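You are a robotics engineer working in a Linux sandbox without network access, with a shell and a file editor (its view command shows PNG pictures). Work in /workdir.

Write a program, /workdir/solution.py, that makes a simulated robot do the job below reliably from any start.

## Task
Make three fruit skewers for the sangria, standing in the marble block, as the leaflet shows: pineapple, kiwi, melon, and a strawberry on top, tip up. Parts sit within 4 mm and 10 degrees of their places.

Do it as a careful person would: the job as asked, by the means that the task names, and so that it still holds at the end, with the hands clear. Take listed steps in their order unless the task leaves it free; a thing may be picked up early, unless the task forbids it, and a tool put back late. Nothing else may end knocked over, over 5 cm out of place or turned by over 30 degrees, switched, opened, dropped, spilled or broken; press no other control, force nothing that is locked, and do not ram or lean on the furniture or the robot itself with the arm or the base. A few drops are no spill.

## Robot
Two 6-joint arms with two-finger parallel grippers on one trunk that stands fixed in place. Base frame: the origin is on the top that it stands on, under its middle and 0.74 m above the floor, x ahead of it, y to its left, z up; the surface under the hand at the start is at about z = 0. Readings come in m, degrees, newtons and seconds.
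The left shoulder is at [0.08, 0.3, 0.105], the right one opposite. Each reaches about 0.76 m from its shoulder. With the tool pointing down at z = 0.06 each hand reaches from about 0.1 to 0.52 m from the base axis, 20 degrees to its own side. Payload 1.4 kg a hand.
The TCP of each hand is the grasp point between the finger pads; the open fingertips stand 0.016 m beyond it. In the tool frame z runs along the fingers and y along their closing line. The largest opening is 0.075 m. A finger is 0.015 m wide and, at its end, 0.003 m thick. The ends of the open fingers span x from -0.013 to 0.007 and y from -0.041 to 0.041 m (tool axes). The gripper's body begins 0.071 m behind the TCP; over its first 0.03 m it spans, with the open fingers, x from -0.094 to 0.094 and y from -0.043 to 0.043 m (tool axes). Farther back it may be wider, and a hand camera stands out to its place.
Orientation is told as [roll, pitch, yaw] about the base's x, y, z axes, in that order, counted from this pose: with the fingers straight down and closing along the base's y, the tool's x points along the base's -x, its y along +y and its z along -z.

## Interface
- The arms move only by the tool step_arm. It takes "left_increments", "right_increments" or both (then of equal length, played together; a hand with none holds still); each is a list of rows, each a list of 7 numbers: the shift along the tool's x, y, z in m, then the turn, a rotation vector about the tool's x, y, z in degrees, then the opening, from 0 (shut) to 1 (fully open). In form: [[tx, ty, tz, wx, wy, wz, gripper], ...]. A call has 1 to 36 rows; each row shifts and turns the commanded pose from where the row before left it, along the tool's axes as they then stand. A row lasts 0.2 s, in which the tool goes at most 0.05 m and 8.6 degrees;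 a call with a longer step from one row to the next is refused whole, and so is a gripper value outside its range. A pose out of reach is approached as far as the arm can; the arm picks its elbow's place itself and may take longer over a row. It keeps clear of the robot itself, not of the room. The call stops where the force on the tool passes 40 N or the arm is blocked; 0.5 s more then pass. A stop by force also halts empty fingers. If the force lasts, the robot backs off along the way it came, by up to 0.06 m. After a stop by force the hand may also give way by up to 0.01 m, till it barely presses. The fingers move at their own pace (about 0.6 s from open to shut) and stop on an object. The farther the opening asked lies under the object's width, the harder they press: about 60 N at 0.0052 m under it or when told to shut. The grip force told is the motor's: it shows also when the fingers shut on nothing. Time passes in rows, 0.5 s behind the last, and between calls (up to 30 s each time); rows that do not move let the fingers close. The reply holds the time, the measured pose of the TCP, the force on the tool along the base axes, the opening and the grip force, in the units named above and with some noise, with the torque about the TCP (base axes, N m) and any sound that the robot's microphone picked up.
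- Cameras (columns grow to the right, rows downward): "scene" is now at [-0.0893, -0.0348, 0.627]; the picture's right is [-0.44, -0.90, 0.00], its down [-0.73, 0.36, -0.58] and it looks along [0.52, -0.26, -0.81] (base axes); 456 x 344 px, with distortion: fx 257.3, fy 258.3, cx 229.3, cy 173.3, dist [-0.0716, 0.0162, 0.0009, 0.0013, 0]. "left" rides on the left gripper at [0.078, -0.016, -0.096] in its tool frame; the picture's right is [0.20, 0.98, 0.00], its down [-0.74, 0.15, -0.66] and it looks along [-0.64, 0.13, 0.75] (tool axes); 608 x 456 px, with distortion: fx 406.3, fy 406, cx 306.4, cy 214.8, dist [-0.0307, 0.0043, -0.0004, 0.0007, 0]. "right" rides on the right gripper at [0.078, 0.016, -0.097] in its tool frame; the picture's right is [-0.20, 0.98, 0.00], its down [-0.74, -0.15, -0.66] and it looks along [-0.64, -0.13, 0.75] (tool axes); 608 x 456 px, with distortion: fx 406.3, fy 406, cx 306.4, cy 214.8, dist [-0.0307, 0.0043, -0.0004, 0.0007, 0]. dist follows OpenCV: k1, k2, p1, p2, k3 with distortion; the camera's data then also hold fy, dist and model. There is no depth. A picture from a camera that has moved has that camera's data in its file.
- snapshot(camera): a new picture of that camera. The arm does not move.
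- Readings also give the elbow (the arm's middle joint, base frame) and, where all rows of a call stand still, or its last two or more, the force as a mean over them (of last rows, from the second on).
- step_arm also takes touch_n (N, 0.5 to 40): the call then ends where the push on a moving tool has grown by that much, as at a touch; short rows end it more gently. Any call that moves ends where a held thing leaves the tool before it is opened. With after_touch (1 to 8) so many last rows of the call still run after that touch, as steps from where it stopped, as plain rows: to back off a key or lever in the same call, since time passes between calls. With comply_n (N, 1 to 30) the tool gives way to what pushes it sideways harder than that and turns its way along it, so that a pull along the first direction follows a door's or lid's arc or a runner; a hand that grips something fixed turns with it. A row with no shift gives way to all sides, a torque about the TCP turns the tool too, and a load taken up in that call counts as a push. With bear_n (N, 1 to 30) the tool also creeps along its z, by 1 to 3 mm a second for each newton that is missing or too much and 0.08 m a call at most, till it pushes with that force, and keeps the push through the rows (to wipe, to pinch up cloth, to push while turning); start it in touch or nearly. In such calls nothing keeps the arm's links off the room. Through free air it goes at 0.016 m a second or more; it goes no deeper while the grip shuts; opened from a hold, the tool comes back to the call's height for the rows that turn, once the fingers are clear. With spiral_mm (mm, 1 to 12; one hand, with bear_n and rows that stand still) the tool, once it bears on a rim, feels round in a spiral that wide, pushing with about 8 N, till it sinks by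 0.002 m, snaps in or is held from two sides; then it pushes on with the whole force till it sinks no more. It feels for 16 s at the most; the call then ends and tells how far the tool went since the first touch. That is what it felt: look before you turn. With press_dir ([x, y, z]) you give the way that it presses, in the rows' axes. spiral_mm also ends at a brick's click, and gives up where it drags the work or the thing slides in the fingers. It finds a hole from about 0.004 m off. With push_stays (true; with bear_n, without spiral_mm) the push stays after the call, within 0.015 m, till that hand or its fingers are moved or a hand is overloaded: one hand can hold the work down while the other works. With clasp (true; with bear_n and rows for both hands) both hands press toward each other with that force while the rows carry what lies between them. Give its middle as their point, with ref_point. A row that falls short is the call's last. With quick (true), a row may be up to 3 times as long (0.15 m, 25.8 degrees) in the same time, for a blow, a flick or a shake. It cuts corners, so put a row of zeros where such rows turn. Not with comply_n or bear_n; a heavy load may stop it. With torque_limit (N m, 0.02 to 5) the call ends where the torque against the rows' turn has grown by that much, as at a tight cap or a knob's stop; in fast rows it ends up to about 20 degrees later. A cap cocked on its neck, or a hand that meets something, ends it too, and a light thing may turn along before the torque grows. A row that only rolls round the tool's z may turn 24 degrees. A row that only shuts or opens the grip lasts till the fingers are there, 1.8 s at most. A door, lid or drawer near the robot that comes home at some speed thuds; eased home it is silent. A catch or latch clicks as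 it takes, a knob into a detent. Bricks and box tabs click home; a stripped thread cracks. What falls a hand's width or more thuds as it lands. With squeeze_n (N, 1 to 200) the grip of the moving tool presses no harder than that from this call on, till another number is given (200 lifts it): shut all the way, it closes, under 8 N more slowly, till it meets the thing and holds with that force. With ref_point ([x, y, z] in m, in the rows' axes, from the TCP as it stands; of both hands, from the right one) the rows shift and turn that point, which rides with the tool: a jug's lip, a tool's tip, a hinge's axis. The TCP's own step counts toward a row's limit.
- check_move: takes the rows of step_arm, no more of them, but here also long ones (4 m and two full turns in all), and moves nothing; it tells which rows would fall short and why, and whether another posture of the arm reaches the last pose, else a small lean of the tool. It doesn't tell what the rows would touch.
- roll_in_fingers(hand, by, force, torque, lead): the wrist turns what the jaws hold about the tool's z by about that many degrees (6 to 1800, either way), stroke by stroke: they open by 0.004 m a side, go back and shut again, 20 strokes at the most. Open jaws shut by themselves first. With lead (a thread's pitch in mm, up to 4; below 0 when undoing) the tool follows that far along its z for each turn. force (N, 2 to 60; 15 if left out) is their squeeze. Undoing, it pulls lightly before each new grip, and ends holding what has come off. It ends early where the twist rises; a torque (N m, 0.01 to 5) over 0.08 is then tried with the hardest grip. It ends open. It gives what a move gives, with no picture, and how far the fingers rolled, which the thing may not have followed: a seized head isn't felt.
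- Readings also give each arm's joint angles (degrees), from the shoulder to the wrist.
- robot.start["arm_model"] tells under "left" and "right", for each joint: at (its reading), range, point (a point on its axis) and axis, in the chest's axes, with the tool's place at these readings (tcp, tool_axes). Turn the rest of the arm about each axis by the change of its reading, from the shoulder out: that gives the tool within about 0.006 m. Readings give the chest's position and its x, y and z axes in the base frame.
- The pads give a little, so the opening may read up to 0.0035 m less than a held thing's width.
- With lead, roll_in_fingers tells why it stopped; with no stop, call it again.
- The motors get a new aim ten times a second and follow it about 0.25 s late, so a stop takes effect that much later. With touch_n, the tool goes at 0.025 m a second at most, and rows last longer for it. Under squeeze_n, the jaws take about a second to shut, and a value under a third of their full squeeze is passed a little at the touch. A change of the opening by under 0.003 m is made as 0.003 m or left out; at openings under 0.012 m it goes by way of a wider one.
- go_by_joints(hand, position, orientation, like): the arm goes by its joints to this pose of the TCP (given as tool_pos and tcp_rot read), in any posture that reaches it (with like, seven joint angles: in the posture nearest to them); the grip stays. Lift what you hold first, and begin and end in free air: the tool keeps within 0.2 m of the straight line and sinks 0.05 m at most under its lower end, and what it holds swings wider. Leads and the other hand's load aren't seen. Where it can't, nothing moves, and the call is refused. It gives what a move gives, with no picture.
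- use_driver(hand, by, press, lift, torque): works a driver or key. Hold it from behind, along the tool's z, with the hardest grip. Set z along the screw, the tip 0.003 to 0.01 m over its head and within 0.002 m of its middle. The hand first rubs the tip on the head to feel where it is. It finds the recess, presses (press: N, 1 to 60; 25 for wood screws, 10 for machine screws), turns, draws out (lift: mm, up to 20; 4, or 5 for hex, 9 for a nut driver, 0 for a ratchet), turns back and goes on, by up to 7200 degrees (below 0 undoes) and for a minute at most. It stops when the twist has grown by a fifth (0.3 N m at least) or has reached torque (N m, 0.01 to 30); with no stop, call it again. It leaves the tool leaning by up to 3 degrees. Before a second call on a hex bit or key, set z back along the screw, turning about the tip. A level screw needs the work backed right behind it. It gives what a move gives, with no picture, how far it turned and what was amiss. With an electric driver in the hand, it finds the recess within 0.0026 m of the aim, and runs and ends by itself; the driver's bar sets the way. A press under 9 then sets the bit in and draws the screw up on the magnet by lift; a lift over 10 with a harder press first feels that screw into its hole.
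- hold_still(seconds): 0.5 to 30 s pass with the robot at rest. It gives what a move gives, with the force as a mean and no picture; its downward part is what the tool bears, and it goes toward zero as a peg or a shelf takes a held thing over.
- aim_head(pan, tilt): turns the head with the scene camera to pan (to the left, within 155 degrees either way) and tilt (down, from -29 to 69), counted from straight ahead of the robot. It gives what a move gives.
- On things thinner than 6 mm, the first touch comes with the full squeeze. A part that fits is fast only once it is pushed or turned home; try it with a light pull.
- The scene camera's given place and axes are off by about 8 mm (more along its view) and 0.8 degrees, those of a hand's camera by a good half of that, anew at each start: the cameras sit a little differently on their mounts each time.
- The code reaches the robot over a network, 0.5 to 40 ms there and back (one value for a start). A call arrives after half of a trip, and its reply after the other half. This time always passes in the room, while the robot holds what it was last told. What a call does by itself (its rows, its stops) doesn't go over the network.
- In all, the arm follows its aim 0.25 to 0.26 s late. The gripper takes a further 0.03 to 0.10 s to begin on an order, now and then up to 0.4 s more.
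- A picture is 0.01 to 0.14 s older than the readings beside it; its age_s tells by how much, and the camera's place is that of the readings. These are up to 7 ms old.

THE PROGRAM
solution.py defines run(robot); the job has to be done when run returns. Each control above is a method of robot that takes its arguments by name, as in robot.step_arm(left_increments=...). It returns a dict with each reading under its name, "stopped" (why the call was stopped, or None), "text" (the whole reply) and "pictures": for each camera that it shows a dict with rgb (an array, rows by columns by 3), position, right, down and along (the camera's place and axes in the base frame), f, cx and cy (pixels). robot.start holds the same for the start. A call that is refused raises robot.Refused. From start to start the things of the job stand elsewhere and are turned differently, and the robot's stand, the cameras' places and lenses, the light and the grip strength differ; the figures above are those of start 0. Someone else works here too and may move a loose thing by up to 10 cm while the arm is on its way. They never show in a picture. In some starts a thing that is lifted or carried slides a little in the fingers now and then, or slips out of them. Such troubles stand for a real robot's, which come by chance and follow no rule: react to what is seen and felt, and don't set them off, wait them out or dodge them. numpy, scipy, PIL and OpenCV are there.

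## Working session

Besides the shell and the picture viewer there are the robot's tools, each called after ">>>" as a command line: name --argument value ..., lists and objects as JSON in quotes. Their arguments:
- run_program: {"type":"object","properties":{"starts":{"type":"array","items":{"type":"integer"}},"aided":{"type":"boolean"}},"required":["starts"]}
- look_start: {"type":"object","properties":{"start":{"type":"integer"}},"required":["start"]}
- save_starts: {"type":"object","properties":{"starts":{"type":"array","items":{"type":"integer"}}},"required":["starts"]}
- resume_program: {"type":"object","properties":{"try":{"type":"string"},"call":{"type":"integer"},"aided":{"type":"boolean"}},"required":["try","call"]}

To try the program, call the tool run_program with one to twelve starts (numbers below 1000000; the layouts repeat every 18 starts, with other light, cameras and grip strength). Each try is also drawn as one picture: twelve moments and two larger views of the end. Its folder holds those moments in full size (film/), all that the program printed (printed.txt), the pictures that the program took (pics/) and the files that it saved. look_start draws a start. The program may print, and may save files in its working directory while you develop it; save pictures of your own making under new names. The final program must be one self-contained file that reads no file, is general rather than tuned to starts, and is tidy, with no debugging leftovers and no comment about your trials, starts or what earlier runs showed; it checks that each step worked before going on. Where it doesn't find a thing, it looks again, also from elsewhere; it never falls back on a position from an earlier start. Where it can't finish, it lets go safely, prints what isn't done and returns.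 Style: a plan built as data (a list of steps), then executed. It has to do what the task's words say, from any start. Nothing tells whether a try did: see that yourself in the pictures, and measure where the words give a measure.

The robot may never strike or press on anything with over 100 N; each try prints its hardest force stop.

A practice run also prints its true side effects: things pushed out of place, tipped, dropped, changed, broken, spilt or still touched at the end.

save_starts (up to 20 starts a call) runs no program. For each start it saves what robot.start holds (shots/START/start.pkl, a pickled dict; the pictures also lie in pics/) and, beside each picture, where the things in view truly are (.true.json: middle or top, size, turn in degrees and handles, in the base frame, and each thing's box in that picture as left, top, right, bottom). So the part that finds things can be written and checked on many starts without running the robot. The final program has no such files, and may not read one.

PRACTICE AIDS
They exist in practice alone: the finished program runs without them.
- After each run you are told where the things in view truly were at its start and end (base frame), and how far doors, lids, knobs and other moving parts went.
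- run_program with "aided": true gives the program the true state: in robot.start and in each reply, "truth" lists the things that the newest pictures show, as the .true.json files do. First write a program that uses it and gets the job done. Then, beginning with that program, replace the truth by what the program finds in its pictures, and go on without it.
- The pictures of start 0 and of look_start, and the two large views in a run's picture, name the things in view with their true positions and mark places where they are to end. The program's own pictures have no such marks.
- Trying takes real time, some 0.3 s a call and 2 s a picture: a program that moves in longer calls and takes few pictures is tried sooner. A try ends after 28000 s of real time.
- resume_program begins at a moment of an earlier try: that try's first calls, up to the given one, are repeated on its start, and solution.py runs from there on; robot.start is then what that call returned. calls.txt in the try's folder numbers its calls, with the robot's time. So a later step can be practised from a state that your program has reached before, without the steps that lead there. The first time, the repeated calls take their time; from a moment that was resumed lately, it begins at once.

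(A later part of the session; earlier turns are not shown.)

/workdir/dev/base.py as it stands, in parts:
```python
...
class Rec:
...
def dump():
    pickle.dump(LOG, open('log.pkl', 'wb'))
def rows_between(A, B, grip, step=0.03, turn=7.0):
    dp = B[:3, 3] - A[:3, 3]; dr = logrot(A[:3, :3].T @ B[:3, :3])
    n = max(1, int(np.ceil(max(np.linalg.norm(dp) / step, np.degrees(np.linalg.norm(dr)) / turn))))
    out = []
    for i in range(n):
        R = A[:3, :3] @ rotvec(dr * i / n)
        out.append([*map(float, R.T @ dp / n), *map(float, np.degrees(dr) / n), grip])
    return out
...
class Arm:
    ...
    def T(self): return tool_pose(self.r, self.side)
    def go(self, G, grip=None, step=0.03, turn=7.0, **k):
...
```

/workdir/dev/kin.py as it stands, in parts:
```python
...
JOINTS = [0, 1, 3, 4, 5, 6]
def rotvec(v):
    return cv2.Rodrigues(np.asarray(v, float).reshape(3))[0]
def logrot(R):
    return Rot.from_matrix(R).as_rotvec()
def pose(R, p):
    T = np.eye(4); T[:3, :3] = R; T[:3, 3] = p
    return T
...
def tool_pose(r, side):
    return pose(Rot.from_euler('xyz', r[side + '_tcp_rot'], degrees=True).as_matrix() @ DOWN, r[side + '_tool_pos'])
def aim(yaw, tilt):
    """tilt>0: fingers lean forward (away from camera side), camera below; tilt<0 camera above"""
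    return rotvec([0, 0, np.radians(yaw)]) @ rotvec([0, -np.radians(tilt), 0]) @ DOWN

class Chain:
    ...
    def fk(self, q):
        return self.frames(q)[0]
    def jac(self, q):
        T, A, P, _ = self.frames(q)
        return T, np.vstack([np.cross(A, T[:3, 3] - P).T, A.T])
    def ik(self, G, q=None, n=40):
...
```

```bash
cd /workdir; grep -v "truth" runs/008*/log.txt | sed -E 's/\] \[[^]]*\] err/] err/; s/ F .*//; s/ +/ /g' | sed -n '22,150p' | cut -c1-150
```

```text
t=19.2 line [ 454. -331. 145.] err [-0. 0.1 1. ] [-0.1 -0.1 -0.1] lag [-0.31 0.41 -0.48 0.34 -0.47 -0.44]
t=22.0 line [ 266. -315. 142.] err [ 0.2 1.4 -2.1] [ 0.3 0.2 -0. ] lag [ 0.1 -0.48 0.21 0.63 -0.2 0.15]
 want [ 0. -0.61 0. 0. 0.46 0. ] got [ 0.01 -0.61 0.21 0. 0.38 -0.08]
t=22.8 settle [ 266. -315. 142.] err [-1.1 0.3 -1. ] [-0.1 -0.1 -0. ] lag [ 0.08 -0.48 0. 0.63 0.36 0.24]
 want [ 0. 0.42 -0.55 0.29 0.07 0. ] got [-0.08 0.22 -0.06 0.35 0.01 0.02]
t=23.5 settle [ 266. -315. 142.] err [-2.2 0.1 -1.5] [-0.1 0.3 -0.1] lag [ 0.16 0.41 -0.87 0.57 0.43 0.22]
 want [ 0. 0.27 -0.53 0. 0. 0. ] got [-0.02 0.68 -0.58 0.1 -0. -0.02]
t=24.3 settle [ 266. -315. 142.] err [ 0. -0.1 -1.2] [-0. 0.6 -0.1] lag [ 0.19 0.01 -0.82 0.47 0.43 0.24]
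 want [ 0. -0.34 0. 0. 0. 0.05] got [ 0. -0.11 -0.14 0.05 0.1 0. ]
t=25.0 settle [ 266. -315. 142.] err [ 0.2 -0.4 -0.2] [-0.2 0.4 -0.1] lag [ 0.19 -0.44 -0.68 0.42 0.33 0.29]
 want [ 0.11 -0.08 0. 0. 0. 0. ] got [ 0.05 0.02 -0.01 -0.01 0.01 0.05]
t=25.8 settle [ 266. -315. 142.] err [ 0.3 -0.2 -0.2] [-0.2 0.4 -0.1] lag [ 0.24 -0.53 -0.67 0.42 0.32 0.23]
 want [ 0.22 -0.78 0.76 0. 0. 0.12] got [ 0.35 -0.88 0.77 0.11 0.15 0.25]
t=26.6 settle [ 263. -314. 141.] err [-0.6 0. 0.4] [-0.3 0.3 -0. ] lag [ 0.11 -0.42 0.37 0.31 0.17 0.11]
 want [ 0. 0. 0.09 -0.22 0. 0. ] got [-0.06 0.01 0.09 -0.19 -0.13 -0.16]
t=27.4 settle [ 263. -314. 141.] err [-0.1 0.1 -0.1] [-0.2 0.2 0.1] lag [ 0.17 -0.43 0.36 -0.25 0.3 0.27]
t=28.6 line [ 263. -314. 133.] err [-0.8 -0.6 -1.6] [ 0. 0.3 -0.3] lag [-0.08 -0.39 0.27 -0.23 -0.4 0.23]
 want [ 0. -0.44 0. -0.23 -0.27 -0.21] got [-0.06 -0.28 0.1 -0.22 -0.28 -0.35]
t=29.4 settle [ 263. -314. 133.] err [-0.4 -0.3 -1.2] [ 0.2 -0.1 0.1] lag [-0.02 -0.56 0.16 -0.24 -0.39 -0.11]
 want [ 0. -0.31 0. -0.12 -0.09 0. ] got [-0.06 -0.24 -0.05 0.09 -0.11 -0.06]
t=30.1 settle [ 263. -314. 133.] err [-0.7 -0.2 -0.2] [ 0.3 -0.3 0.1] lag [ 0.03 -0.64 0.21 -0.45 -0.37 -0.05]
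t=31.4 line [ 263. -314. 125.] err [-1. 0.3 0.2] [0.1 0.1 0. ] lag [ 0.31 0.42 0.51 -0.5 0.53 0.4 ]
 want [ 0. 0.06 0. -0.23 0.07 0. ] got [-0. 0.28 0.04 -0.22 -0. -0. ]
t=32.2 settle [ 263. -314. 125.] err [-0.1 0.2 -0.9] [0.1 0.2 0. ] lag [ 0.32 0.2 0.47 -0.51 0.6 0.4 ]
t=33.4 line [ 263. -314. 117.] err [-0.3 -0.4 -0.9] [-0.2 0.2 0.1] lag [ 0.25 -0.44 0.46 -0.28 0.24 0.43]
 want [ 0.08 -0.26 0. -0.08 0. 0.19] got [-0.08 -0.06 0.08 -0.12 -0.15 0.22]
t=34.2 settle [ 263. -314. 117.] err [-0.1 -0.1 -1. ] [ 0. 0.1 -0.2] lag [ 0.4 -0.64 0.38 -0.24 0.39 0.4 ]
 want [ 0. -0.3 0. 0. 0. 0. ] got [ 0.07 -0.02 -0.01 0.03 0.12 0.07]
t=34.9 settle [ 263. -314. 117.] err [-0.2 -0.1 -0.9] [-0.1 0.1 -0.2] lag [ 0.33 -0.91 0.39 -0.27 0.27 0.33]
 STOP stopped in row 3 (right hand): the force on the tool changed by as much as was asked; the commanded pose now lies on the row's line, as far alon
t=36.1 line [ 263. -314. 109.] err [-0.2 0. 6.2] [-0. -0.6 0.3] lag [0. 0. 0. 0. 0. 0.]
 STOP stopped in row 2 (right hand): the force on the tool changed by as much as was asked; the commanded pose now lies on the row's line, as far alon
t=37.3 line [ 263. -314. 105.] err [-1.1 -0.3 10.3] [-0.1 -0.4 0.1] lag [0. 0. 0. 0. 0. 0.]
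fingers 0.5 0.0372 0.1 None
t=39.9 line [ 213. -314. 105.] err [-2.1 1.2 -0.8] [ 0.1 0.9 -0.4] lag [-0.58 -0.62 0.54 -0.17 -0.51 -1.02]
t=42.0 line [ 200. -312.8 210. ] err [-0.6 1.3 0.1] [-0. 0.4 -0.7] lag [-1.44 -0.46 -0.34 0.03 -1.37 -1.9 ]
t=45.0 line [ 317.9 -134.9 208.7] err [2.3 1.6 0.9] [ 0.2 0.4 -0.7] lag [ 0.36 -0.51 0.48 -0.68 -0.4 -1.04]
t=47.4 line [ 317.9 -134.9 68.7] err [-1.4 0.5 -1.9] [-0. 0.7 -0.2] lag [ 0.24 -0.1 0.66 -0.59 -0.19 -0.72]
 want [ 0. -0.33 0. -0.19 0.28 -0.36] got [ 0.04 -0.09 0.07 -0.36 0.17 -0.23]
t=48.1 settle [ 317.9 -134.9 68.7] err [-0.2 0.7 -1.4] [-0. 0.3 -0. ] lag [ 0.2 -0.45 0.58 -0.42 0.39 -0.86]
 want [ 0. -0.36 0.08 0. 0.2 -0.11] got [-0.04 0.01 -0.01 0.02 0.07 -0.2 ]
t=48.9 settle [ 317.9 -134.9 68.7] err [ 0.1 0.2 -1.4] [-0.2 0.2 0.1] lag [ 0.24 -0.81 0.68 -0.44 0.51 -0.76]
 want [ 0. -0.35 0.08 0. 0. 0. ] got [ 0.07 -0.02 0.01 0.01 0.14 0.06]
t=49.6 settle [ 317.9 -134.9 68.7] err [ 0. 0.2 -1.4] [-0.3 0.1 0. ] lag [ 0.16 -1.14 0.74 -0.45 0.38 -0.82]
 want [ 0. -0.26 0. 0. 0. -0.05] got [-0.23 -0.2 0.15 -0.15 -0.17 -0.11]
t=50.4 settle [ 317.9 -134.9 68.7] err [ 0.4 -0.6 -1. ] [-0.1 0. -0. ] lag [ 0.39 -1.2 0.58 -0.3 0.54 -0.76]
 want [ 0.13 -0.19 0. 0. 0. 0. ] got [ 0.17 0.01 -0.03 0.02 0.04 0.06]
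t=51.1 settle [ 317.9 -134.9 68.7] err [ 0. 0.2 -0.9] [-0.1 0. 0.1] lag [ 0.35 -1.4 0.62 -0.32 0.5 -0.82]
t=53.0 line [ 317.9 -134.9 24.7] err [-0.7 -0.4 -1.9] [-0.6 0.3 0.3] lag [ 0.26 -0.14 0.69 -0.54 0.37 -0.56]
 want [ 0. -0.35 0. -0.08 0.11 0.39] got [-0.08 -0.03 0.06 -0.26 -0.07 0.69]
t=53.7 settle [ 317.9 -134.9 24.7] err [-0.2 0.2 -1.7] [-0.1 0.3 -0.3] lag [ 0.34 -0.53 0.63 -0.36 0.55 -0.06]
 want [ 0. -0.42 0.08 0. 0. -0.38] got [ 0.14 -0.03 0.35 -0.32 0.12 0.04]
t=54.5 settle [ 317.9 -134.9 24.7] err [-1.1 0.2 -3. ] [-0.2 0.3 -0.3] lag [ 0.2 -0.92 0.36 -0.04 0.42 -0.66]
 want [ 0. -0.58 0. 0. 0.16 -0.3 ] got [-0.05 -0.2 0.01 0.1 0.02 -0.3 ]
t=55.2 settle [ 317.9 -134.9 24.7] err [-1. -0.4 -2.2] [-0.3 0.1 -0.1] lag [ 0.25 -1.29 0.35 -0.14 0.57 -0.67]
 want [ 0. -0.38 0. -0.13 0. -0.12] got [-0.09 -0.22 0.02 -0.09 -0.04 -0.08]
t=56.0 settle [ 317.9 -134.9 24.7] err [-0.3 -0.4 -1. ] [-0.1 -0.1 -0.1] lag [ 0.34 -1.44 0.33 -0.18 0.61 -0.71]
 want [ 0. -0.18 0. -0.06 0. 0.18] got [ 0.14 -0.49 -0.02 -0.02 0.27 0.7 ]
t=56.7 settle [ 317.9 -134.9 24.7] err [0.1 0.4 1.6] [ 0.3 -0.5 -0.7] lag [ 0.2 -1.12 0.35 -0.22 0.35 -0.28]
 want [ 0. 0.3 0. 0. 0. -0.48] got [ 0.01 0.29 0.09 -0.08 0.09 0.01]
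t=57.5 settle [ 317.9 -134.9 24.7] err [-0.3 -0.1 -0.3] [ 0. -0.3 -0.7] lag [ 0.19 0.22 0.25 -0.14 0.25 -0.74]
fingers 0 0.0276 8.2 None
t=63.3 line [ 317.9 -134.9 208.7] err [ 1.8 -0.8 -2.2] [-0.2 0.6 -0.6] lag [ 0.16 -0.34 -0.28 0.12 -0.32 -0.61]
t=66.2 line [ 261. -314.8 197.7] err [-0.8 0.8 -0.5] [-0.2 0.7 -0.4] lag [-0.9 -0.68 0.83 -0.2 -1.11 -1.14]
 want [-0.61 -0.39 0.31 -0.56 -0.74 -0.76] got [-1.01 -0.34 0.52 -0.15 -0.92 -1.04]
t=66.9 settle [ 261. -314.8 197.7] err [-2.1 -0.8 -2. ] [ 0.1 0.7 -0.1] lag [-0.49 -0.73 0.61 -0.63 -0.93 -0.86]
 want [ 0. -0.3 0. -0.62 -0.34 0. ] got [-0.11 -0.03 -0.03 -0.04 -0.56 -0.1 ]
t=67.7 settle [ 261. -314.8 197.7] err [-1.8 0.3 -1.7] [0.5 0.5 0.2] lag [-0.38 -1.01 0.65 -1.21 -0.71 -0.76]
 want [ 0. -0.24 0. -0.55 0. -0.12] got [ 0.07 -0.39 0.07 -0.79 0.05 0.06]
t=68.4 settle [ 261. -314.8 197.7] err [0.5 0.3 0.3] [ 0.4 -0.6 0.2] lag [-0.45 -0.87 0.58 -0.97 -0.76 -0.93]
 want [-0.07 -0.11 0.13 0. 0. -0.1 ] got [ 0.07 -0. 0. 0. -0.01 -0.02]
t=69.2 settle [ 261. -314.8 197.7] err [0.5 0.5 0.3] [ 0.4 -0.6 0.3] lag [-0.6 -0.98 0.7 -0.97 -0.75 -1.01]
 want [ 0. -0.11 0.12 0. 0.23 0. ] got [ 0.09 -0.05 -0.12 -0.02 0.75 0.08]
t=69.9 settle [ 261. -314.8 197.7] err [ 0.6 -1.3 1.1] [-0.2 -0.7 -0.1] lag [-0.69 -1.03 0.94 -0.95 -0.25 -1.09]
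 want [ 0. -0.08 0.26 0. -0.39 0. ] got [-0.19 -0.11 0.15 -0.04 -0.15 -0.08]
t=70.7 settle [ 261. -314.8 197.7] err [ 0.3 -1.5 0.7] [-0.1 -0.7 -0.1] lag [-0.5 -1. 1.06 -0.91 -0.52 -1.01]
 want [ 0. 0. 0.15 0. -0.5 0. ] got [ 0.02 -0.15 0.33 -0.08 -0.34 -0.07]
t=71.4 settle [ 261. -314.8 197.7] err [-0.4 -0.5 -0.5] [ 0.2 -0.6 0.1] lag [-0.52 -0.85 0.87 -0.83 -0.68 -0.94]
 want [ 0. -0.06 0. -0.1 -0.15 0. ] got [ 0.07 0.04 0.04 0.02 -0.02 -0.02]
t=72.2 settle [ 261. -314.8 197.7] err [-0.5 -0.2 -0.9] [ 0.2 -0.5 0.2] lag [-0.59 -0.95 0.83 -0.95 -0.81 -0.91]
 want [ 0.79 0. 0.86 -0.83 0.74 0.76] got [ 1.23 -0.19 0.99 -0.87 1.07 1.55]
t=73.0 settle [ 262. -313.8 193.2] err [-0.5 1.2 -0.1] [ 0. -0.5 -0.4] lag [-0.24 -0.76 0.7 -0.92 -0.05 -0.54]
 want [ 0. 0. 0. -0.13 0.23 -0.47] got [-0.11 -0.01 0.09 -0.07 0.14 -0.1 ]
t=73.8 settle [ 262. -313.8 193.2] err [-0.5 0.3 -0.5] [-0.1 -0.5 -0.5] lag [-0.13 -0.75 0.61 -0.97 0.04 -0.62]
 want [ 0. -0.04 0. -0.15 0. -0.32] got [ 0.16 0. -0.02 -0.09 0.19 0.13]
t=74.5 settle [ 262. -313.8 193.2] err [-0.1 0.4 -0.3] [-0.2 -0.6 -0.6] lag [-0.28 -0.8 0.62 -1.04 -0.15 -1.08]
t=75.8 line [ 262. -313.8 189.2] err [ 1.3 -0.2 -1.3] [-0.2 0.8 -0.5] lag [-0.63 -0.56 0.89 -0.53 -1.03 -1. ]
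 want [-0.37 -0.88 0.38 -0.26 -0.67 -0.64] got [-0.56 -0.21 0.54 -0.03 -0.94 -0.56]
t=76.5 settle [ 262. -313.8 189.2] err [-0.2 0.3 -3.5] [ 0.4 1. -0.1] lag [-0.45 -0.88 0.74 -0.77 -0.76 -1.08]
 want [ 0. -0.86 0. -0.39 0. -0.28] got [ 0.26 -0.71 0.09 -0.17 0.2 -0.05]
t=77.3 settle [ 262. -313.8 189.2] err [-0.8 0.6 -1.4] [0.1 0.3 0.1] lag [-0.7 -1.03 0.65 -0.98 -0.95 -1.31]
 want [-0.13 -0.27 0. -0.32 0. -0.08] got [-0.18 -0.24 0. -0.34 -0.15 -0.59]
t=78.0 settle [ 262. -313.8 189.2] err [ 0.1 -0.1 -0.2] [-0.1 -0.3 0.5] lag [-0.65 -1.07 0.65 -0.97 -0.8 -0.8 ]
t=79.2 line [ 262. -313.8 185.2] err [-2.2 1.1 1.1] [ 0.1 -0.1 -0.6] lag [-0.17 -0.61 0.6 -0.73 -0.07 -0.62]
 want [ 0. 0.5 0. -0.38 0.12 -0.67] got [ 0.16 1.14 0.06 -0.29 0.09 -0.1 ]
t=79.9 settle [ 262. -313.8 185.2] err [ 0.5 1.2 -2.5] [ 0. 0.9 -0.4] lag [-0.33 -0.43 0.55 -0.82 -0.04 -0.82]
 want [ 0. -0.69 0. -0.15 0.26 -0.47] got [ 0.27 0.01 -0.04 -0.05 0.79 0.14]
t=80.7 settle [ 262. -313.8 185.2] err [ 0.7 -0.1 -2.2] [-0.6 0.8 -0.7] lag [-0.6 -0.91 0.58 -0.93 -0.58 -1.43]
 want [-0.87 -0.63 0. -0.05 -1.38 -0.97] got [-0.56 -0.5 0. -0.07 -0.94 -1.43]
t=81.6 settle [ 262. -313.8 185.2] err [ 0.3 -0.4 -0.5] [-0.5 0.2 0.5] lag [-0.51 -1.03 0.58 -0.9 -0.71 -0.97]
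t=82.8 line [ 262. -313.8 181.2] err [-0. 1.1 -0.8] [ 0.2 0.6 -0.5] lag [-0.7 -0.81 0.79 -0.66 -0.77 -0.53]
 want [-0.42 -0.22 0. -0.1 -0.4 -0.87] got [-0.14 -0.03 0.02 0. -0.22 -0.04]
t=83.5 settle [ 262. -313.8 181.2] err [-0.1 1.2 -0.9] [ 0.3 0.6 -0.5] lag [-0.98 -0.99 0.77 -0.76 -0.95 -1.08]
 want [-0.16 -0.22 0. -0.13 0. -0.75] got [-0.23 -0.07 -0.02 0.02 -0.02 -0.55]
t=84.3 settle [ 262. -313.8 181.2] err [-0.3 0. -0.5] [ 0.1 0.6 -0.3] lag [-0.91 -1.15 0.79 -0.91 -0.93 -1.29]
t=86.2 line [ 262. -313.8 161.2] err [-0.9 -0.9 -1.8] [ 0.2 1. -0.8] lag [-0.6 -1. 0.77 -0.85 -0.53 -0.84]
fingers 0.8 0.0595 0.1 None
t=88.6 line [ 212. -313.8 161.2] err [-0.6 0.7 0.2] [-0.1 0.4 -0.3] lag [-0.91 -0.56 0.8 -0.03 -0.95 -1.08]
t=90.1 line [ 200. -313.1 210. ] err [0.9 0.2 0.3] [-0.2 0.8 -0.5] lag [-1.31 -0.55 0. -0.04 -1.47 -1.53]
t=93.1 line [ 265.2 -507.8 208.7] err [-1.9 1.7 -1.7] [ 0.3 1. -0.4] lag [-0.66 0.15 -0.52 -1.01 -0.43 -0.1 ]
t=95.3 line [ 265.2 -507.8 68.7] err [-4.3 2.6 0.3] [ 0.3 0.8 -0.3] lag [-0.24 0.81 0.48 -1.51 -0.89 -0.34]
 want [ 0. 0.47 0. -1.29 -0.49 0. ] got [-0.06 0.73 0.11 -1.53 -0.2 0.05]
t=96.1 settle [ 265.2 -507.8 68.7] err [-0.6 -0.8 -1.7] [-0.1 0.2 -0.3] lag [-0.18 0.56 0.37 -1.28 -1.18 -0.38]
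 want [ 0. -0.42 0.08 0. -0.37 -0.1 ] got [ 0.01 -0.28 0.16 -0.25 -0.47 -0.24]
t=96.8 settle [ 265.2 -507.8 68.7] err [ 0.5 -0.2 -0.9] [-0.1 -0.3 0.2] lag [-0.19 -0.35 0.29 -1.02 -1.07 -0.24]
 want [-0.05 -0.33 0.14 0. 0. 0. ] got [-0.03 -0.14 -0.01 0.05 0.03 0.06]
t=97.6 settle [ 265.2 -507.8 68.7] err [ 0.3 -0.3 -0.2] [-0.2 -0.3 0.1] lag [-0.2 -0.54 0.44 -1.08 -1.1 -0.3 ]
t=99.4 line [ 265.2 -507.8 24.7] err [-4.2 0.4 -0.2] [ 0.3 1. -0.8] lag [-0.12 0.38 0.77 -1.45 -0.42 0.02]
 want [ 0. 0.26 0. -0.9 -1.06 -0.39] got [-0.11 0.14 0.3 -1.33 -0.29 -0.24]
t=100.2 settle [ 265.2 -507.8 24.7] err [-1.8 -1.9 -0.6] [-0.2 0.3 -0.6] lag [-0.01 0.5 0.47 -1.02 -1.05 -0.39]
 want [ 0. -0.09 0. 0. -0.94 -0.19] got [ 0.15 -0.09 0.05 -0.03 -0.58 -0.12]
t=100.9 settle [ 265.2 -507.8 24.7] err [-0.2 -0.2 -0.4] [-0. -0.1 -0. ] lag [-0.17 -0.21 0.42 -0.99 -1.41 -0.46]
fingers 0 0.0369 5.9 None
t=106.0 line [ 265.2 -507.8 208.7] err [-1.9 1.9 -1.8] [ 0.1 0.8 -0.6] lag [-0.16 0.48 -0.92 0.02 -0.56 -0.36]
t=108.8 line [ 261. -314.8 197.7] err [ 0.7 0.1 -1.5] [ 0.1 1.1 -0.7] lag [ 0.1 -1.27 0.99 -0.16 0.02 -0.42]
 want [ 0.08 -0.46 0. 0. 0. -0.56] got [ 0.31 -0.83 0.14 0.09 0.22 -0. ]
t=109.5 settle [ 261. -314.8 197.7] err [-1.4 0.7 0.3] [-0.1 0.5 -0.5] lag [-0.13 -0.89 0.84 -0.26 -0.21 -0.8 ]
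 want [ 0. 0. 0.18 -0.47 0. -0.52] got [ 0.01 -0.02 0.05 -0.02 -0. -0.33]
t=110.3 settle [ 261. -314.8 197.7] err [-1.5 0.5 0.1] [-0.3 0.5 -0.2] lag [-0.14 -0.87 0.97 -0.68 -0.21 -0.99]
```

```bash
cd /workdir/dev; cat e2.py | tail -30; cat > t12.py <<'E'
exec(open('kin.py').read())
import pickle,sys
np.set_printoptions(linewidth=200,suppress=True,precision=2)
L=pickle.load(open('../runs/004_start0/log.pkl','rb')); st=L[0][2]; side='left'; ch=Chain(st,side)
def mix(o):
    qr=np.radians(o[side+'_joint angles'])[JOINTS]; F,J=ch.jac(qr); T=tool_pose(o,side)
    e=np.r_[T[:3,3]-F[:3,3],logrot(T[:3,:3]@F[:3,:3].T)]; w=np.r_[[1/1e-4]*3,[1/np.radians(.04)]*3]
    return qr+np.linalg.lstsq(np.vstack([J*w[:,None],np.eye(6)/np.radians(.035)]),np.r_[e*w,np.zeros(6)],rcond=None)[0]
cmd=tool_pose(st,side); pc=pq=mix(st)
for i,(n,k,o) in enumerate(L):
    if n=='step_arm' and side+'_increments' in k:
        for r in k[side+'_increments']: cmd=cmd@pose(rotvec(np.radians(r[3:6])),r[:3])
        q=mix(o); qc=ch.ik(cmd,q)[0]
        if 14<i<75: print(i,len(k[side+'_increments']),'dc',np.degrees(qc-pc),'dq',np.degrees(q-pq),'lag',np.degrees(qc-q))
        pc,pq=qc,q
E
python3 t12.py
```

```text
        a.go(pose(aim(0, 30), [0.30, -0.15, 0.18]))
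        q0, _ = ch.ik(a.cmd)
        def rows_q(qs):
            rows = []
            for q in qs:
                G = ch.fk(q); rows += rows_between(a.cmd, G, 1.0); a.cmd = G
            a.r = robot.step_arm(right_increments=rows)
            qm, _ = ch.ik(a.T, q0)
            print('dq cmd', np.round(np.degrees(qs[-1] - q0), 2), 'meas', np.round(np.degrees(qm - q0), 2), 'pos', np.round((a.T[:3, 3] - ch.fk(q0)[:3, 3]) * 1000, 1), a.r['right_ft_force'], a.r['clock'])
        one = np.radians(np.ones(6))
        for v in (2, 1.5, 1.25, 1, .75, .5, .25, 0, -.25, -.5, -.75, -1, -.75, -.5, -.25, 0, .1, .2, .3, .4, .5, .6):
            rows_q([q0 + v * one])
        for sg in (1, -1, 1, -1):
            rows_q([q0 + sg * 2 * one])
            rows_q([q0 + sg * (-1) ** k * one * 1.0 * (1 - k / 17) for k in range(18) for _ in range(2)])
        for sg in (1, -1):
            rows_q([q0 + sg * 2 * one])
            rows_q([q0 + sg * (-1) ** k * one * 1.2 * (1 - k / 17) for k in range(18)])
        for r in (0.10, 0.12, 0.15):
            for tilt in (20, 30, 40):
                for yaw in (0, 20, 40):
                    out = []
                    for z in (0.2, 0.19, 0.16, 0.13, 0.10, 0.07):
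                        G = pose(aim(yaw, tilt), [0.06 + r, -0.3, z])
                        rows = rows_between(a.cmd, G, 1.0)
                        t = robot.check_move(right_increments=rows)['text']
                        out.append('%d/%.0f:%s' % (ch.ik(G)[1] < 1e-3, ch.margin(ch.ik(G)[0]), t[:400] if (r, tilt, yaw) == (0.10, 30, 0) else t[:22]))
                    print(r, tilt, yaw, out)
    finally:
        dump()
```

```bash
cd /workdir/dev; sed -i "s/side='left'/side='right'/" t12.py; python3 t12.py | cut -c1-170
```

```text
15 1 dc [-0.5 -0.5 -0.5 -0.5 -0.5 -0.5] dq [-0.23 -0.01  0.03 -0.02 -0.06 -0.11] lag [-0.05  0.04  0.17 -0.42 -0.01 -0.03]
16 1 dc [-0.25 -0.25 -0.25 -0.25 -0.25 -0.25] dq [-0.19 -0.   -0.01 -0.03 -0.09 -0.04] lag [-0.12 -0.21 -0.07 -0.65 -0.16 -0.24]
17 1 dc [-0.25 -0.25 -0.25 -0.25 -0.25 -0.25] dq [-0.06 -0.07 -0.04 -0.16 -0.05  0.02] lag [-0.31 -0.39 -0.28 -0.74 -0.36 -0.51]
18 1 dc [-0.25 -0.25 -0.25 -0.25 -0.25 -0.25] dq [-0.57 -0.4  -0.08 -0.6  -0.42 -0.58] lag [ 0.02 -0.24 -0.45 -0.39 -0.19 -0.18]
19 1 dc [-0.25 -0.25 -0.25 -0.25 -0.25 -0.25] dq [-0.07 -0.22 -0.13 -0.23 -0.11 -0.4 ] lag [-0.16 -0.27 -0.58 -0.41 -0.33 -0.03]
20 1 dc [-0.25 -0.25 -0.25 -0.25 -0.25 -0.25] dq [-0.24 -0.42 -0.15 -0.28 -0.18 -0.01] lag [-0.17 -0.1  -0.68 -0.38 -0.4  -0.26]
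21 1 dc [-0.25 -0.25 -0.25 -0.25 -0.25 -0.25] dq [-0.21 -0.02 -0.05 -0.29 -0.21 -0.49] lag [-0.21 -0.33 -0.87 -0.34 -0.44 -0.03]
22 1 dc [-0.25 -0.25 -0.25 -0.25 -0.25 -0.25] dq [-0.13 -0.17 -0.28 -0.   -0.16  0.01] lag [-0.33 -0.41 -0.84 -0.59 -0.54 -0.28]
23 1 dc [-0.25 -0.25 -0.25 -0.25 -0.25 -0.25] dq [-0.37 -0.19 -0.41 -0.2  -0.54 -0.39] lag [-0.21 -0.47 -0.68 -0.64 -0.25 -0.14]
24 1 dc [-0.25 -0.25 -0.25 -0.25 -0.25 -0.25] dq [-0.18 -0.16 -0.59 -0.12 -0.18 -0.03] lag [-0.28 -0.57 -0.34 -0.77 -0.31 -0.36]
25 1 dc [-0.25 -0.25 -0.25 -0.25 -0.25 -0.25] dq [-0.42 -0.33 -0.11 -0.42 -0.61 -0.48] lag [-0.11 -0.48 -0.47 -0.59  0.05 -0.13]
26 1 dc [0.25 0.25 0.25 0.25 0.25 0.25] dq [ 0.3  -0.04  0.03 -0.04  0.1   0.08] lag [-0.16 -0.2  -0.26 -0.3   0.19  0.04]
27 1 dc [0.25 0.25 0.25 0.25 0.25 0.25] dq [ 0.   -0.    0.04 -0.02  0.29  0.28] lag [ 0.09  0.06 -0.05 -0.03  0.15  0.  ]
28 1 dc [0.25 0.25 0.25 0.25 0.25 0.25] dq [0.32 0.   0.16 0.   0.1  0.12] lag [0.02 0.3  0.04 0.22 0.3  0.13]
29 1 dc [0.25 0.25 0.25 0.25 0.25 0.25] dq [0.21 0.33 0.06 0.01 0.2  0.21] lag [0.06 0.22 0.23 0.46 0.35 0.17]
30 1 dc [0.1 0.1 0.1 0.1 0.1 0.1] dq [ 0.19  0.    0.09 -0.01  0.11  0.1 ] lag [-0.03  0.32  0.24  0.57  0.34  0.16]
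31 1 dc [0.1 0.1 0.1 0.1 0.1 0.1] dq [0.07 0.09 0.2  0.18 0.1  0.1 ] lag [-0.    0.34  0.14  0.49  0.34  0.16]
32 1 dc [0.1 0.1 0.1 0.1 0.1 0.1] dq [0.15 0.03 0.34 0.01 0.12 0.05] lag [-0.05  0.41 -0.1   0.57  0.32  0.21]
33 1 dc [0.1 0.1 0.1 0.1 0.1 0.1] dq [0.22 0.05 0.04 0.1  0.35 0.32] lag [-0.17  0.45 -0.04  0.58  0.07 -0.01]
34 1 dc [0.1 0.1 0.1 0.1 0.1 0.1] dq [-0.11  0.11  0.02  0.1  -0.07 -0.11] lag [0.04 0.44 0.04 0.57 0.24 0.2 ]
35 1 dc [0.1 0.1 0.1 0.1 0.1 0.1] dq [ 0.05  0.11 -0.01  0.1  -0.    0.04] lag [0.09 0.44 0.16 0.57 0.34 0.25]
36 1 dc [1.4 1.4 1.4 1.4 1.4 1.4] dq [1.46 1.1  1.5  1.37 1.29 1.37] lag [0.03 0.74 0.05 0.59 0.45 0.28]
37 36 dc [-2. -2. -2. -2. -2. -2.] dq [-2.04 -1.32 -1.77 -1.38 -1.71 -1.81] lag [ 0.07  0.06 -0.18 -0.03  0.16  0.09]
38 1 dc [-2. -2. -2. -2. -2. -2.] dq [-1.64 -1.08 -2.01 -1.23 -1.47 -1.57] lag [-0.29 -0.86 -0.17 -0.81 -0.38 -0.34]
39 36 dc [2. 2. 2. 2. 2. 2.] dq [1.36 1.29 1.73 1.25 1.38 1.29] lag [ 0.36 -0.15  0.1  -0.05  0.24  0.37]
40 1 dc [2. 2. 2. 2. 2. 2.] dq [1.94 1.79 1.08 1.68 1.73 1.62] lag [0.41 0.05 1.02 0.26 0.52 0.75]
41 36 dc [-2. -2. -2. -2. -2. -2.] dq [-1.67 -1.88 -0.75 -1.9  -1.73 -1.35] lag [ 0.08 -0.06 -0.22  0.16  0.25  0.1 ]
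42 1 dc [-2. -2. -2. -2. -2. -2.] dq [-1.42 -1.68 -1.65 -1.11 -1.1  -1.4 ] lag [-0.5  -0.38 -0.57 -0.72 -0.65 -0.5 ]
43 36 dc [2. 2. 2. 2. 2. 2.] dq [1.37 1.64 1.32 1.53 1.18 1.43] lag [ 0.13 -0.02  0.1  -0.25  0.17  0.07]
44 1 dc [2. 2. 2. 2. 2. 2.] dq [1.29 1.43 1.51 1.19 1.39 1.07] lag [0.84 0.54 0.59 0.56 0.79 1.  ]
45 18 dc [-2. -2. -2. -2. -2. -2.] dq [-1.12 -1.2  -1.54 -1.38 -1.39 -1.17] lag [-0.04 -0.26  0.13 -0.06  0.17  0.17]
46 1 dc [-2. -2. -2. -2. -2. -2.] dq [-2.02 -1.87 -1.29 -1.57 -1.48 -1.81] lag [-0.02 -0.39 -0.58 -0.49 -0.35 -0.02]
47 18 dc [2. 2. 2. 2. 2. 2.] dq [2.01 1.86 1.38 1.75 1.61 1.99] lag [-0.03 -0.25  0.04 -0.24  0.04 -0.01]
```

```bash
cd /workdir/dev; cat > e5.py <<'E'
out=open('log.txt','w')
np.set_printoptions(linewidth=200,suppress=True,precision=2)
def say(*a): print(*a,file=out,flush=True)
def run(robot):
    robot=Rec(robot); side='right'; ch=Chain(robot.start,side); rng=np.random.default_rng(0)
    def mix(o):
        qr=np.radians(o[side+'_joint angles'])[JOINTS]; F,J=ch.jac(qr); T=tool_pose(o,side)
        e=np.r_[T[:3,3]-F[:3,3],logrot(T[:3,:3]@F[:3,:3].T)]; w=np.r_[[1/1e-4]*3,[1/np.radians(.04)]*3]
        return qr+np.linalg.lstsq(np.vstack([J*w[:,None],np.eye(6)/np.radians(.035)]),np.r_[e*w,np.zeros(6)],rcond=None)[0]
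    try:
        a=Arm(robot,side); import io,contextlib
        with contextlib.redirect_stdout(out):
            G=a.cmd.copy(); G[2,3]=.16; a.go(G); a.go(pose(aim(-30,30),[.25,-.45,.22]))
        for pos,yaw in (([.26,-.33,.2],0),([.19,-.36,.21],-20)):
            o=robot.go_by_joints(hand=side,position=pos,orientation=[0,-30,yaw]); say(o['text'][:200].replace('\n','|'),o['stopped'],o['right_tool_pos'],o['right_tcp_rot'])
            q=mix(o); qc=ch.ik(pose(aim(yaw,30),pos),q)[0]; say('after gbj lag',np.degrees(qc-q))
            def send(new,rest=0):
                nonlocal q,qc
                o=robot.step_arm(right_increments=rows_between(ch.fk(qc),ch.fk(new),1.0)+[[0,0,0,0,0,0,1.]]*rest); q1=mix(o)
                dp=(ch.fk(q1)[:3,3]-ch.fk(q)[:3,3])*1000; dq=np.degrees(q1-q); q=q1; qc=new
                return 'dq %s lag %s dp %s'%(dq,np.degrees(qc-q),dp)
            say('zero  ',send(qc.copy())); say('zero  ',send(qc.copy()))
            for k in range(3): say('centre',send(q.copy()))
            DB=np.radians([.28,.3,.54,.32,.4,.35])
            for j in (1,3,5,2,0):
                for d in (.3,.3,-.3,-.3,1,-.1):
                    new=q.copy(); new[j]+=np.radians(d)+np.sign(d)*DB[j]; say('j%d %+.1f'%(j,d),send(new))
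            for k in range(3):
                for d in (1.2,-1.2):
                    new=q.copy(); new[1]+=np.radians(d)+np.sign(d)*DB[1]; say('j1 %+.1f'%d,send(new,1))
        for pan in (-130,130):
            robot.aim_head(pan=pan,tilt=40); robot.snapshot(camera='scene')
    finally:
        dump()
E
cat kin.py cam.py base.py e5.py > ../solution.py
```

```text
(no output)
```

>>> run_program --starts '[8]'

```text
start 8: the program ran to its end; ended at 74 s after 90 calls; force stops 0; side effects: none; picture: runs/009_start8/film.png
truly, at the start (base frame, m): marble skewer block middle [0.266, -0.315, 0.016], turned -47.0 degrees; skewer middle [0.444, -0.277, 0.086], turned -78.0 degrees; pineapple chunk middle [0.314, -0.057, 0.015], turned 103.0 degrees; kiwi round middle [0.269, -0.511, 0.013], turned 87.0 degrees; melon ball middle [0.465, -0.116, 0.017], turned 69.0 degrees; hulled strawberry middle [0.278, -0.586, 0.021], turned 53.0 degrees; skewer middle [0.454, -0.331, 0.086], turned -77.0 degrees; pineapple chunk middle [0.322, -0.132, 0.015], turned 35.0 degrees; kiwi round middle [0.341, -0.503, 0.013], turned 19.0 degrees; melon ball middle [0.385, -0.049, 0.017], turned 1.0 degrees; hulled strawberry middle [0.349, -0.578, 0.021], turned -15.0 degrees; skewer middle [0.466, -0.385, 0.086], turned -78.0 degrees; pineapple chunk middle [0.198, -0.519, 0.015], turned -32.0 degrees; kiwi round middle [0.457, -0.041, 0.013], turned -50.0 degrees; melon ball middle [0.206, -0.595, 0.017], turned -66.0 degrees; hulled strawberry middle [0.394, -0.124, 0.021], turned -84.0 degrees
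truly, at the end (base frame, m): marble skewer block middle [0.266, -0.315, 0.016], turned -47.0 degrees; skewer middle [0.444, -0.277, 0.086], turned -78.0 degrees; kiwi round middle [0.269, -0.511, 0.013], turned 87.0 degrees; hulled strawberry middle [0.278, -0.586, 0.021], turned 53.0 degrees; skewer middle [0.454, -0.331, 0.086], turned -77.0 degrees; kiwi round middle [0.341, -0.503, 0.013], turned 19.0 degrees; hulled strawberry middle [0.349, -0.578, 0.021], turned -15.0 degrees; skewer middle [0.466, -0.385, 0.086], turned -78.0 degrees; pineapple chunk middle [0.198, -0.519, 0.015], turned -32.0 degrees; melon ball middle [0.206, -0.595, 0.017], turned -66.0 degrees; pale cork middle [0.427, 0.26, 0.016], turned -2.0 degrees; pale cork middle [0.427, 0.336, 0.016], turned -15.0 degrees; pale cork middle [0.355, 0.26, 0.016], turned 0.0 degrees; pale cork middle [0.355, 0.336, 0.016], turned 105.0 degrees; cork tray middle [0.355, 0.26, 0.006], turned -90.0 degrees; wine-dyed cork middle [0.427, 0.184, 0.016], turned 94.0 degrees
```

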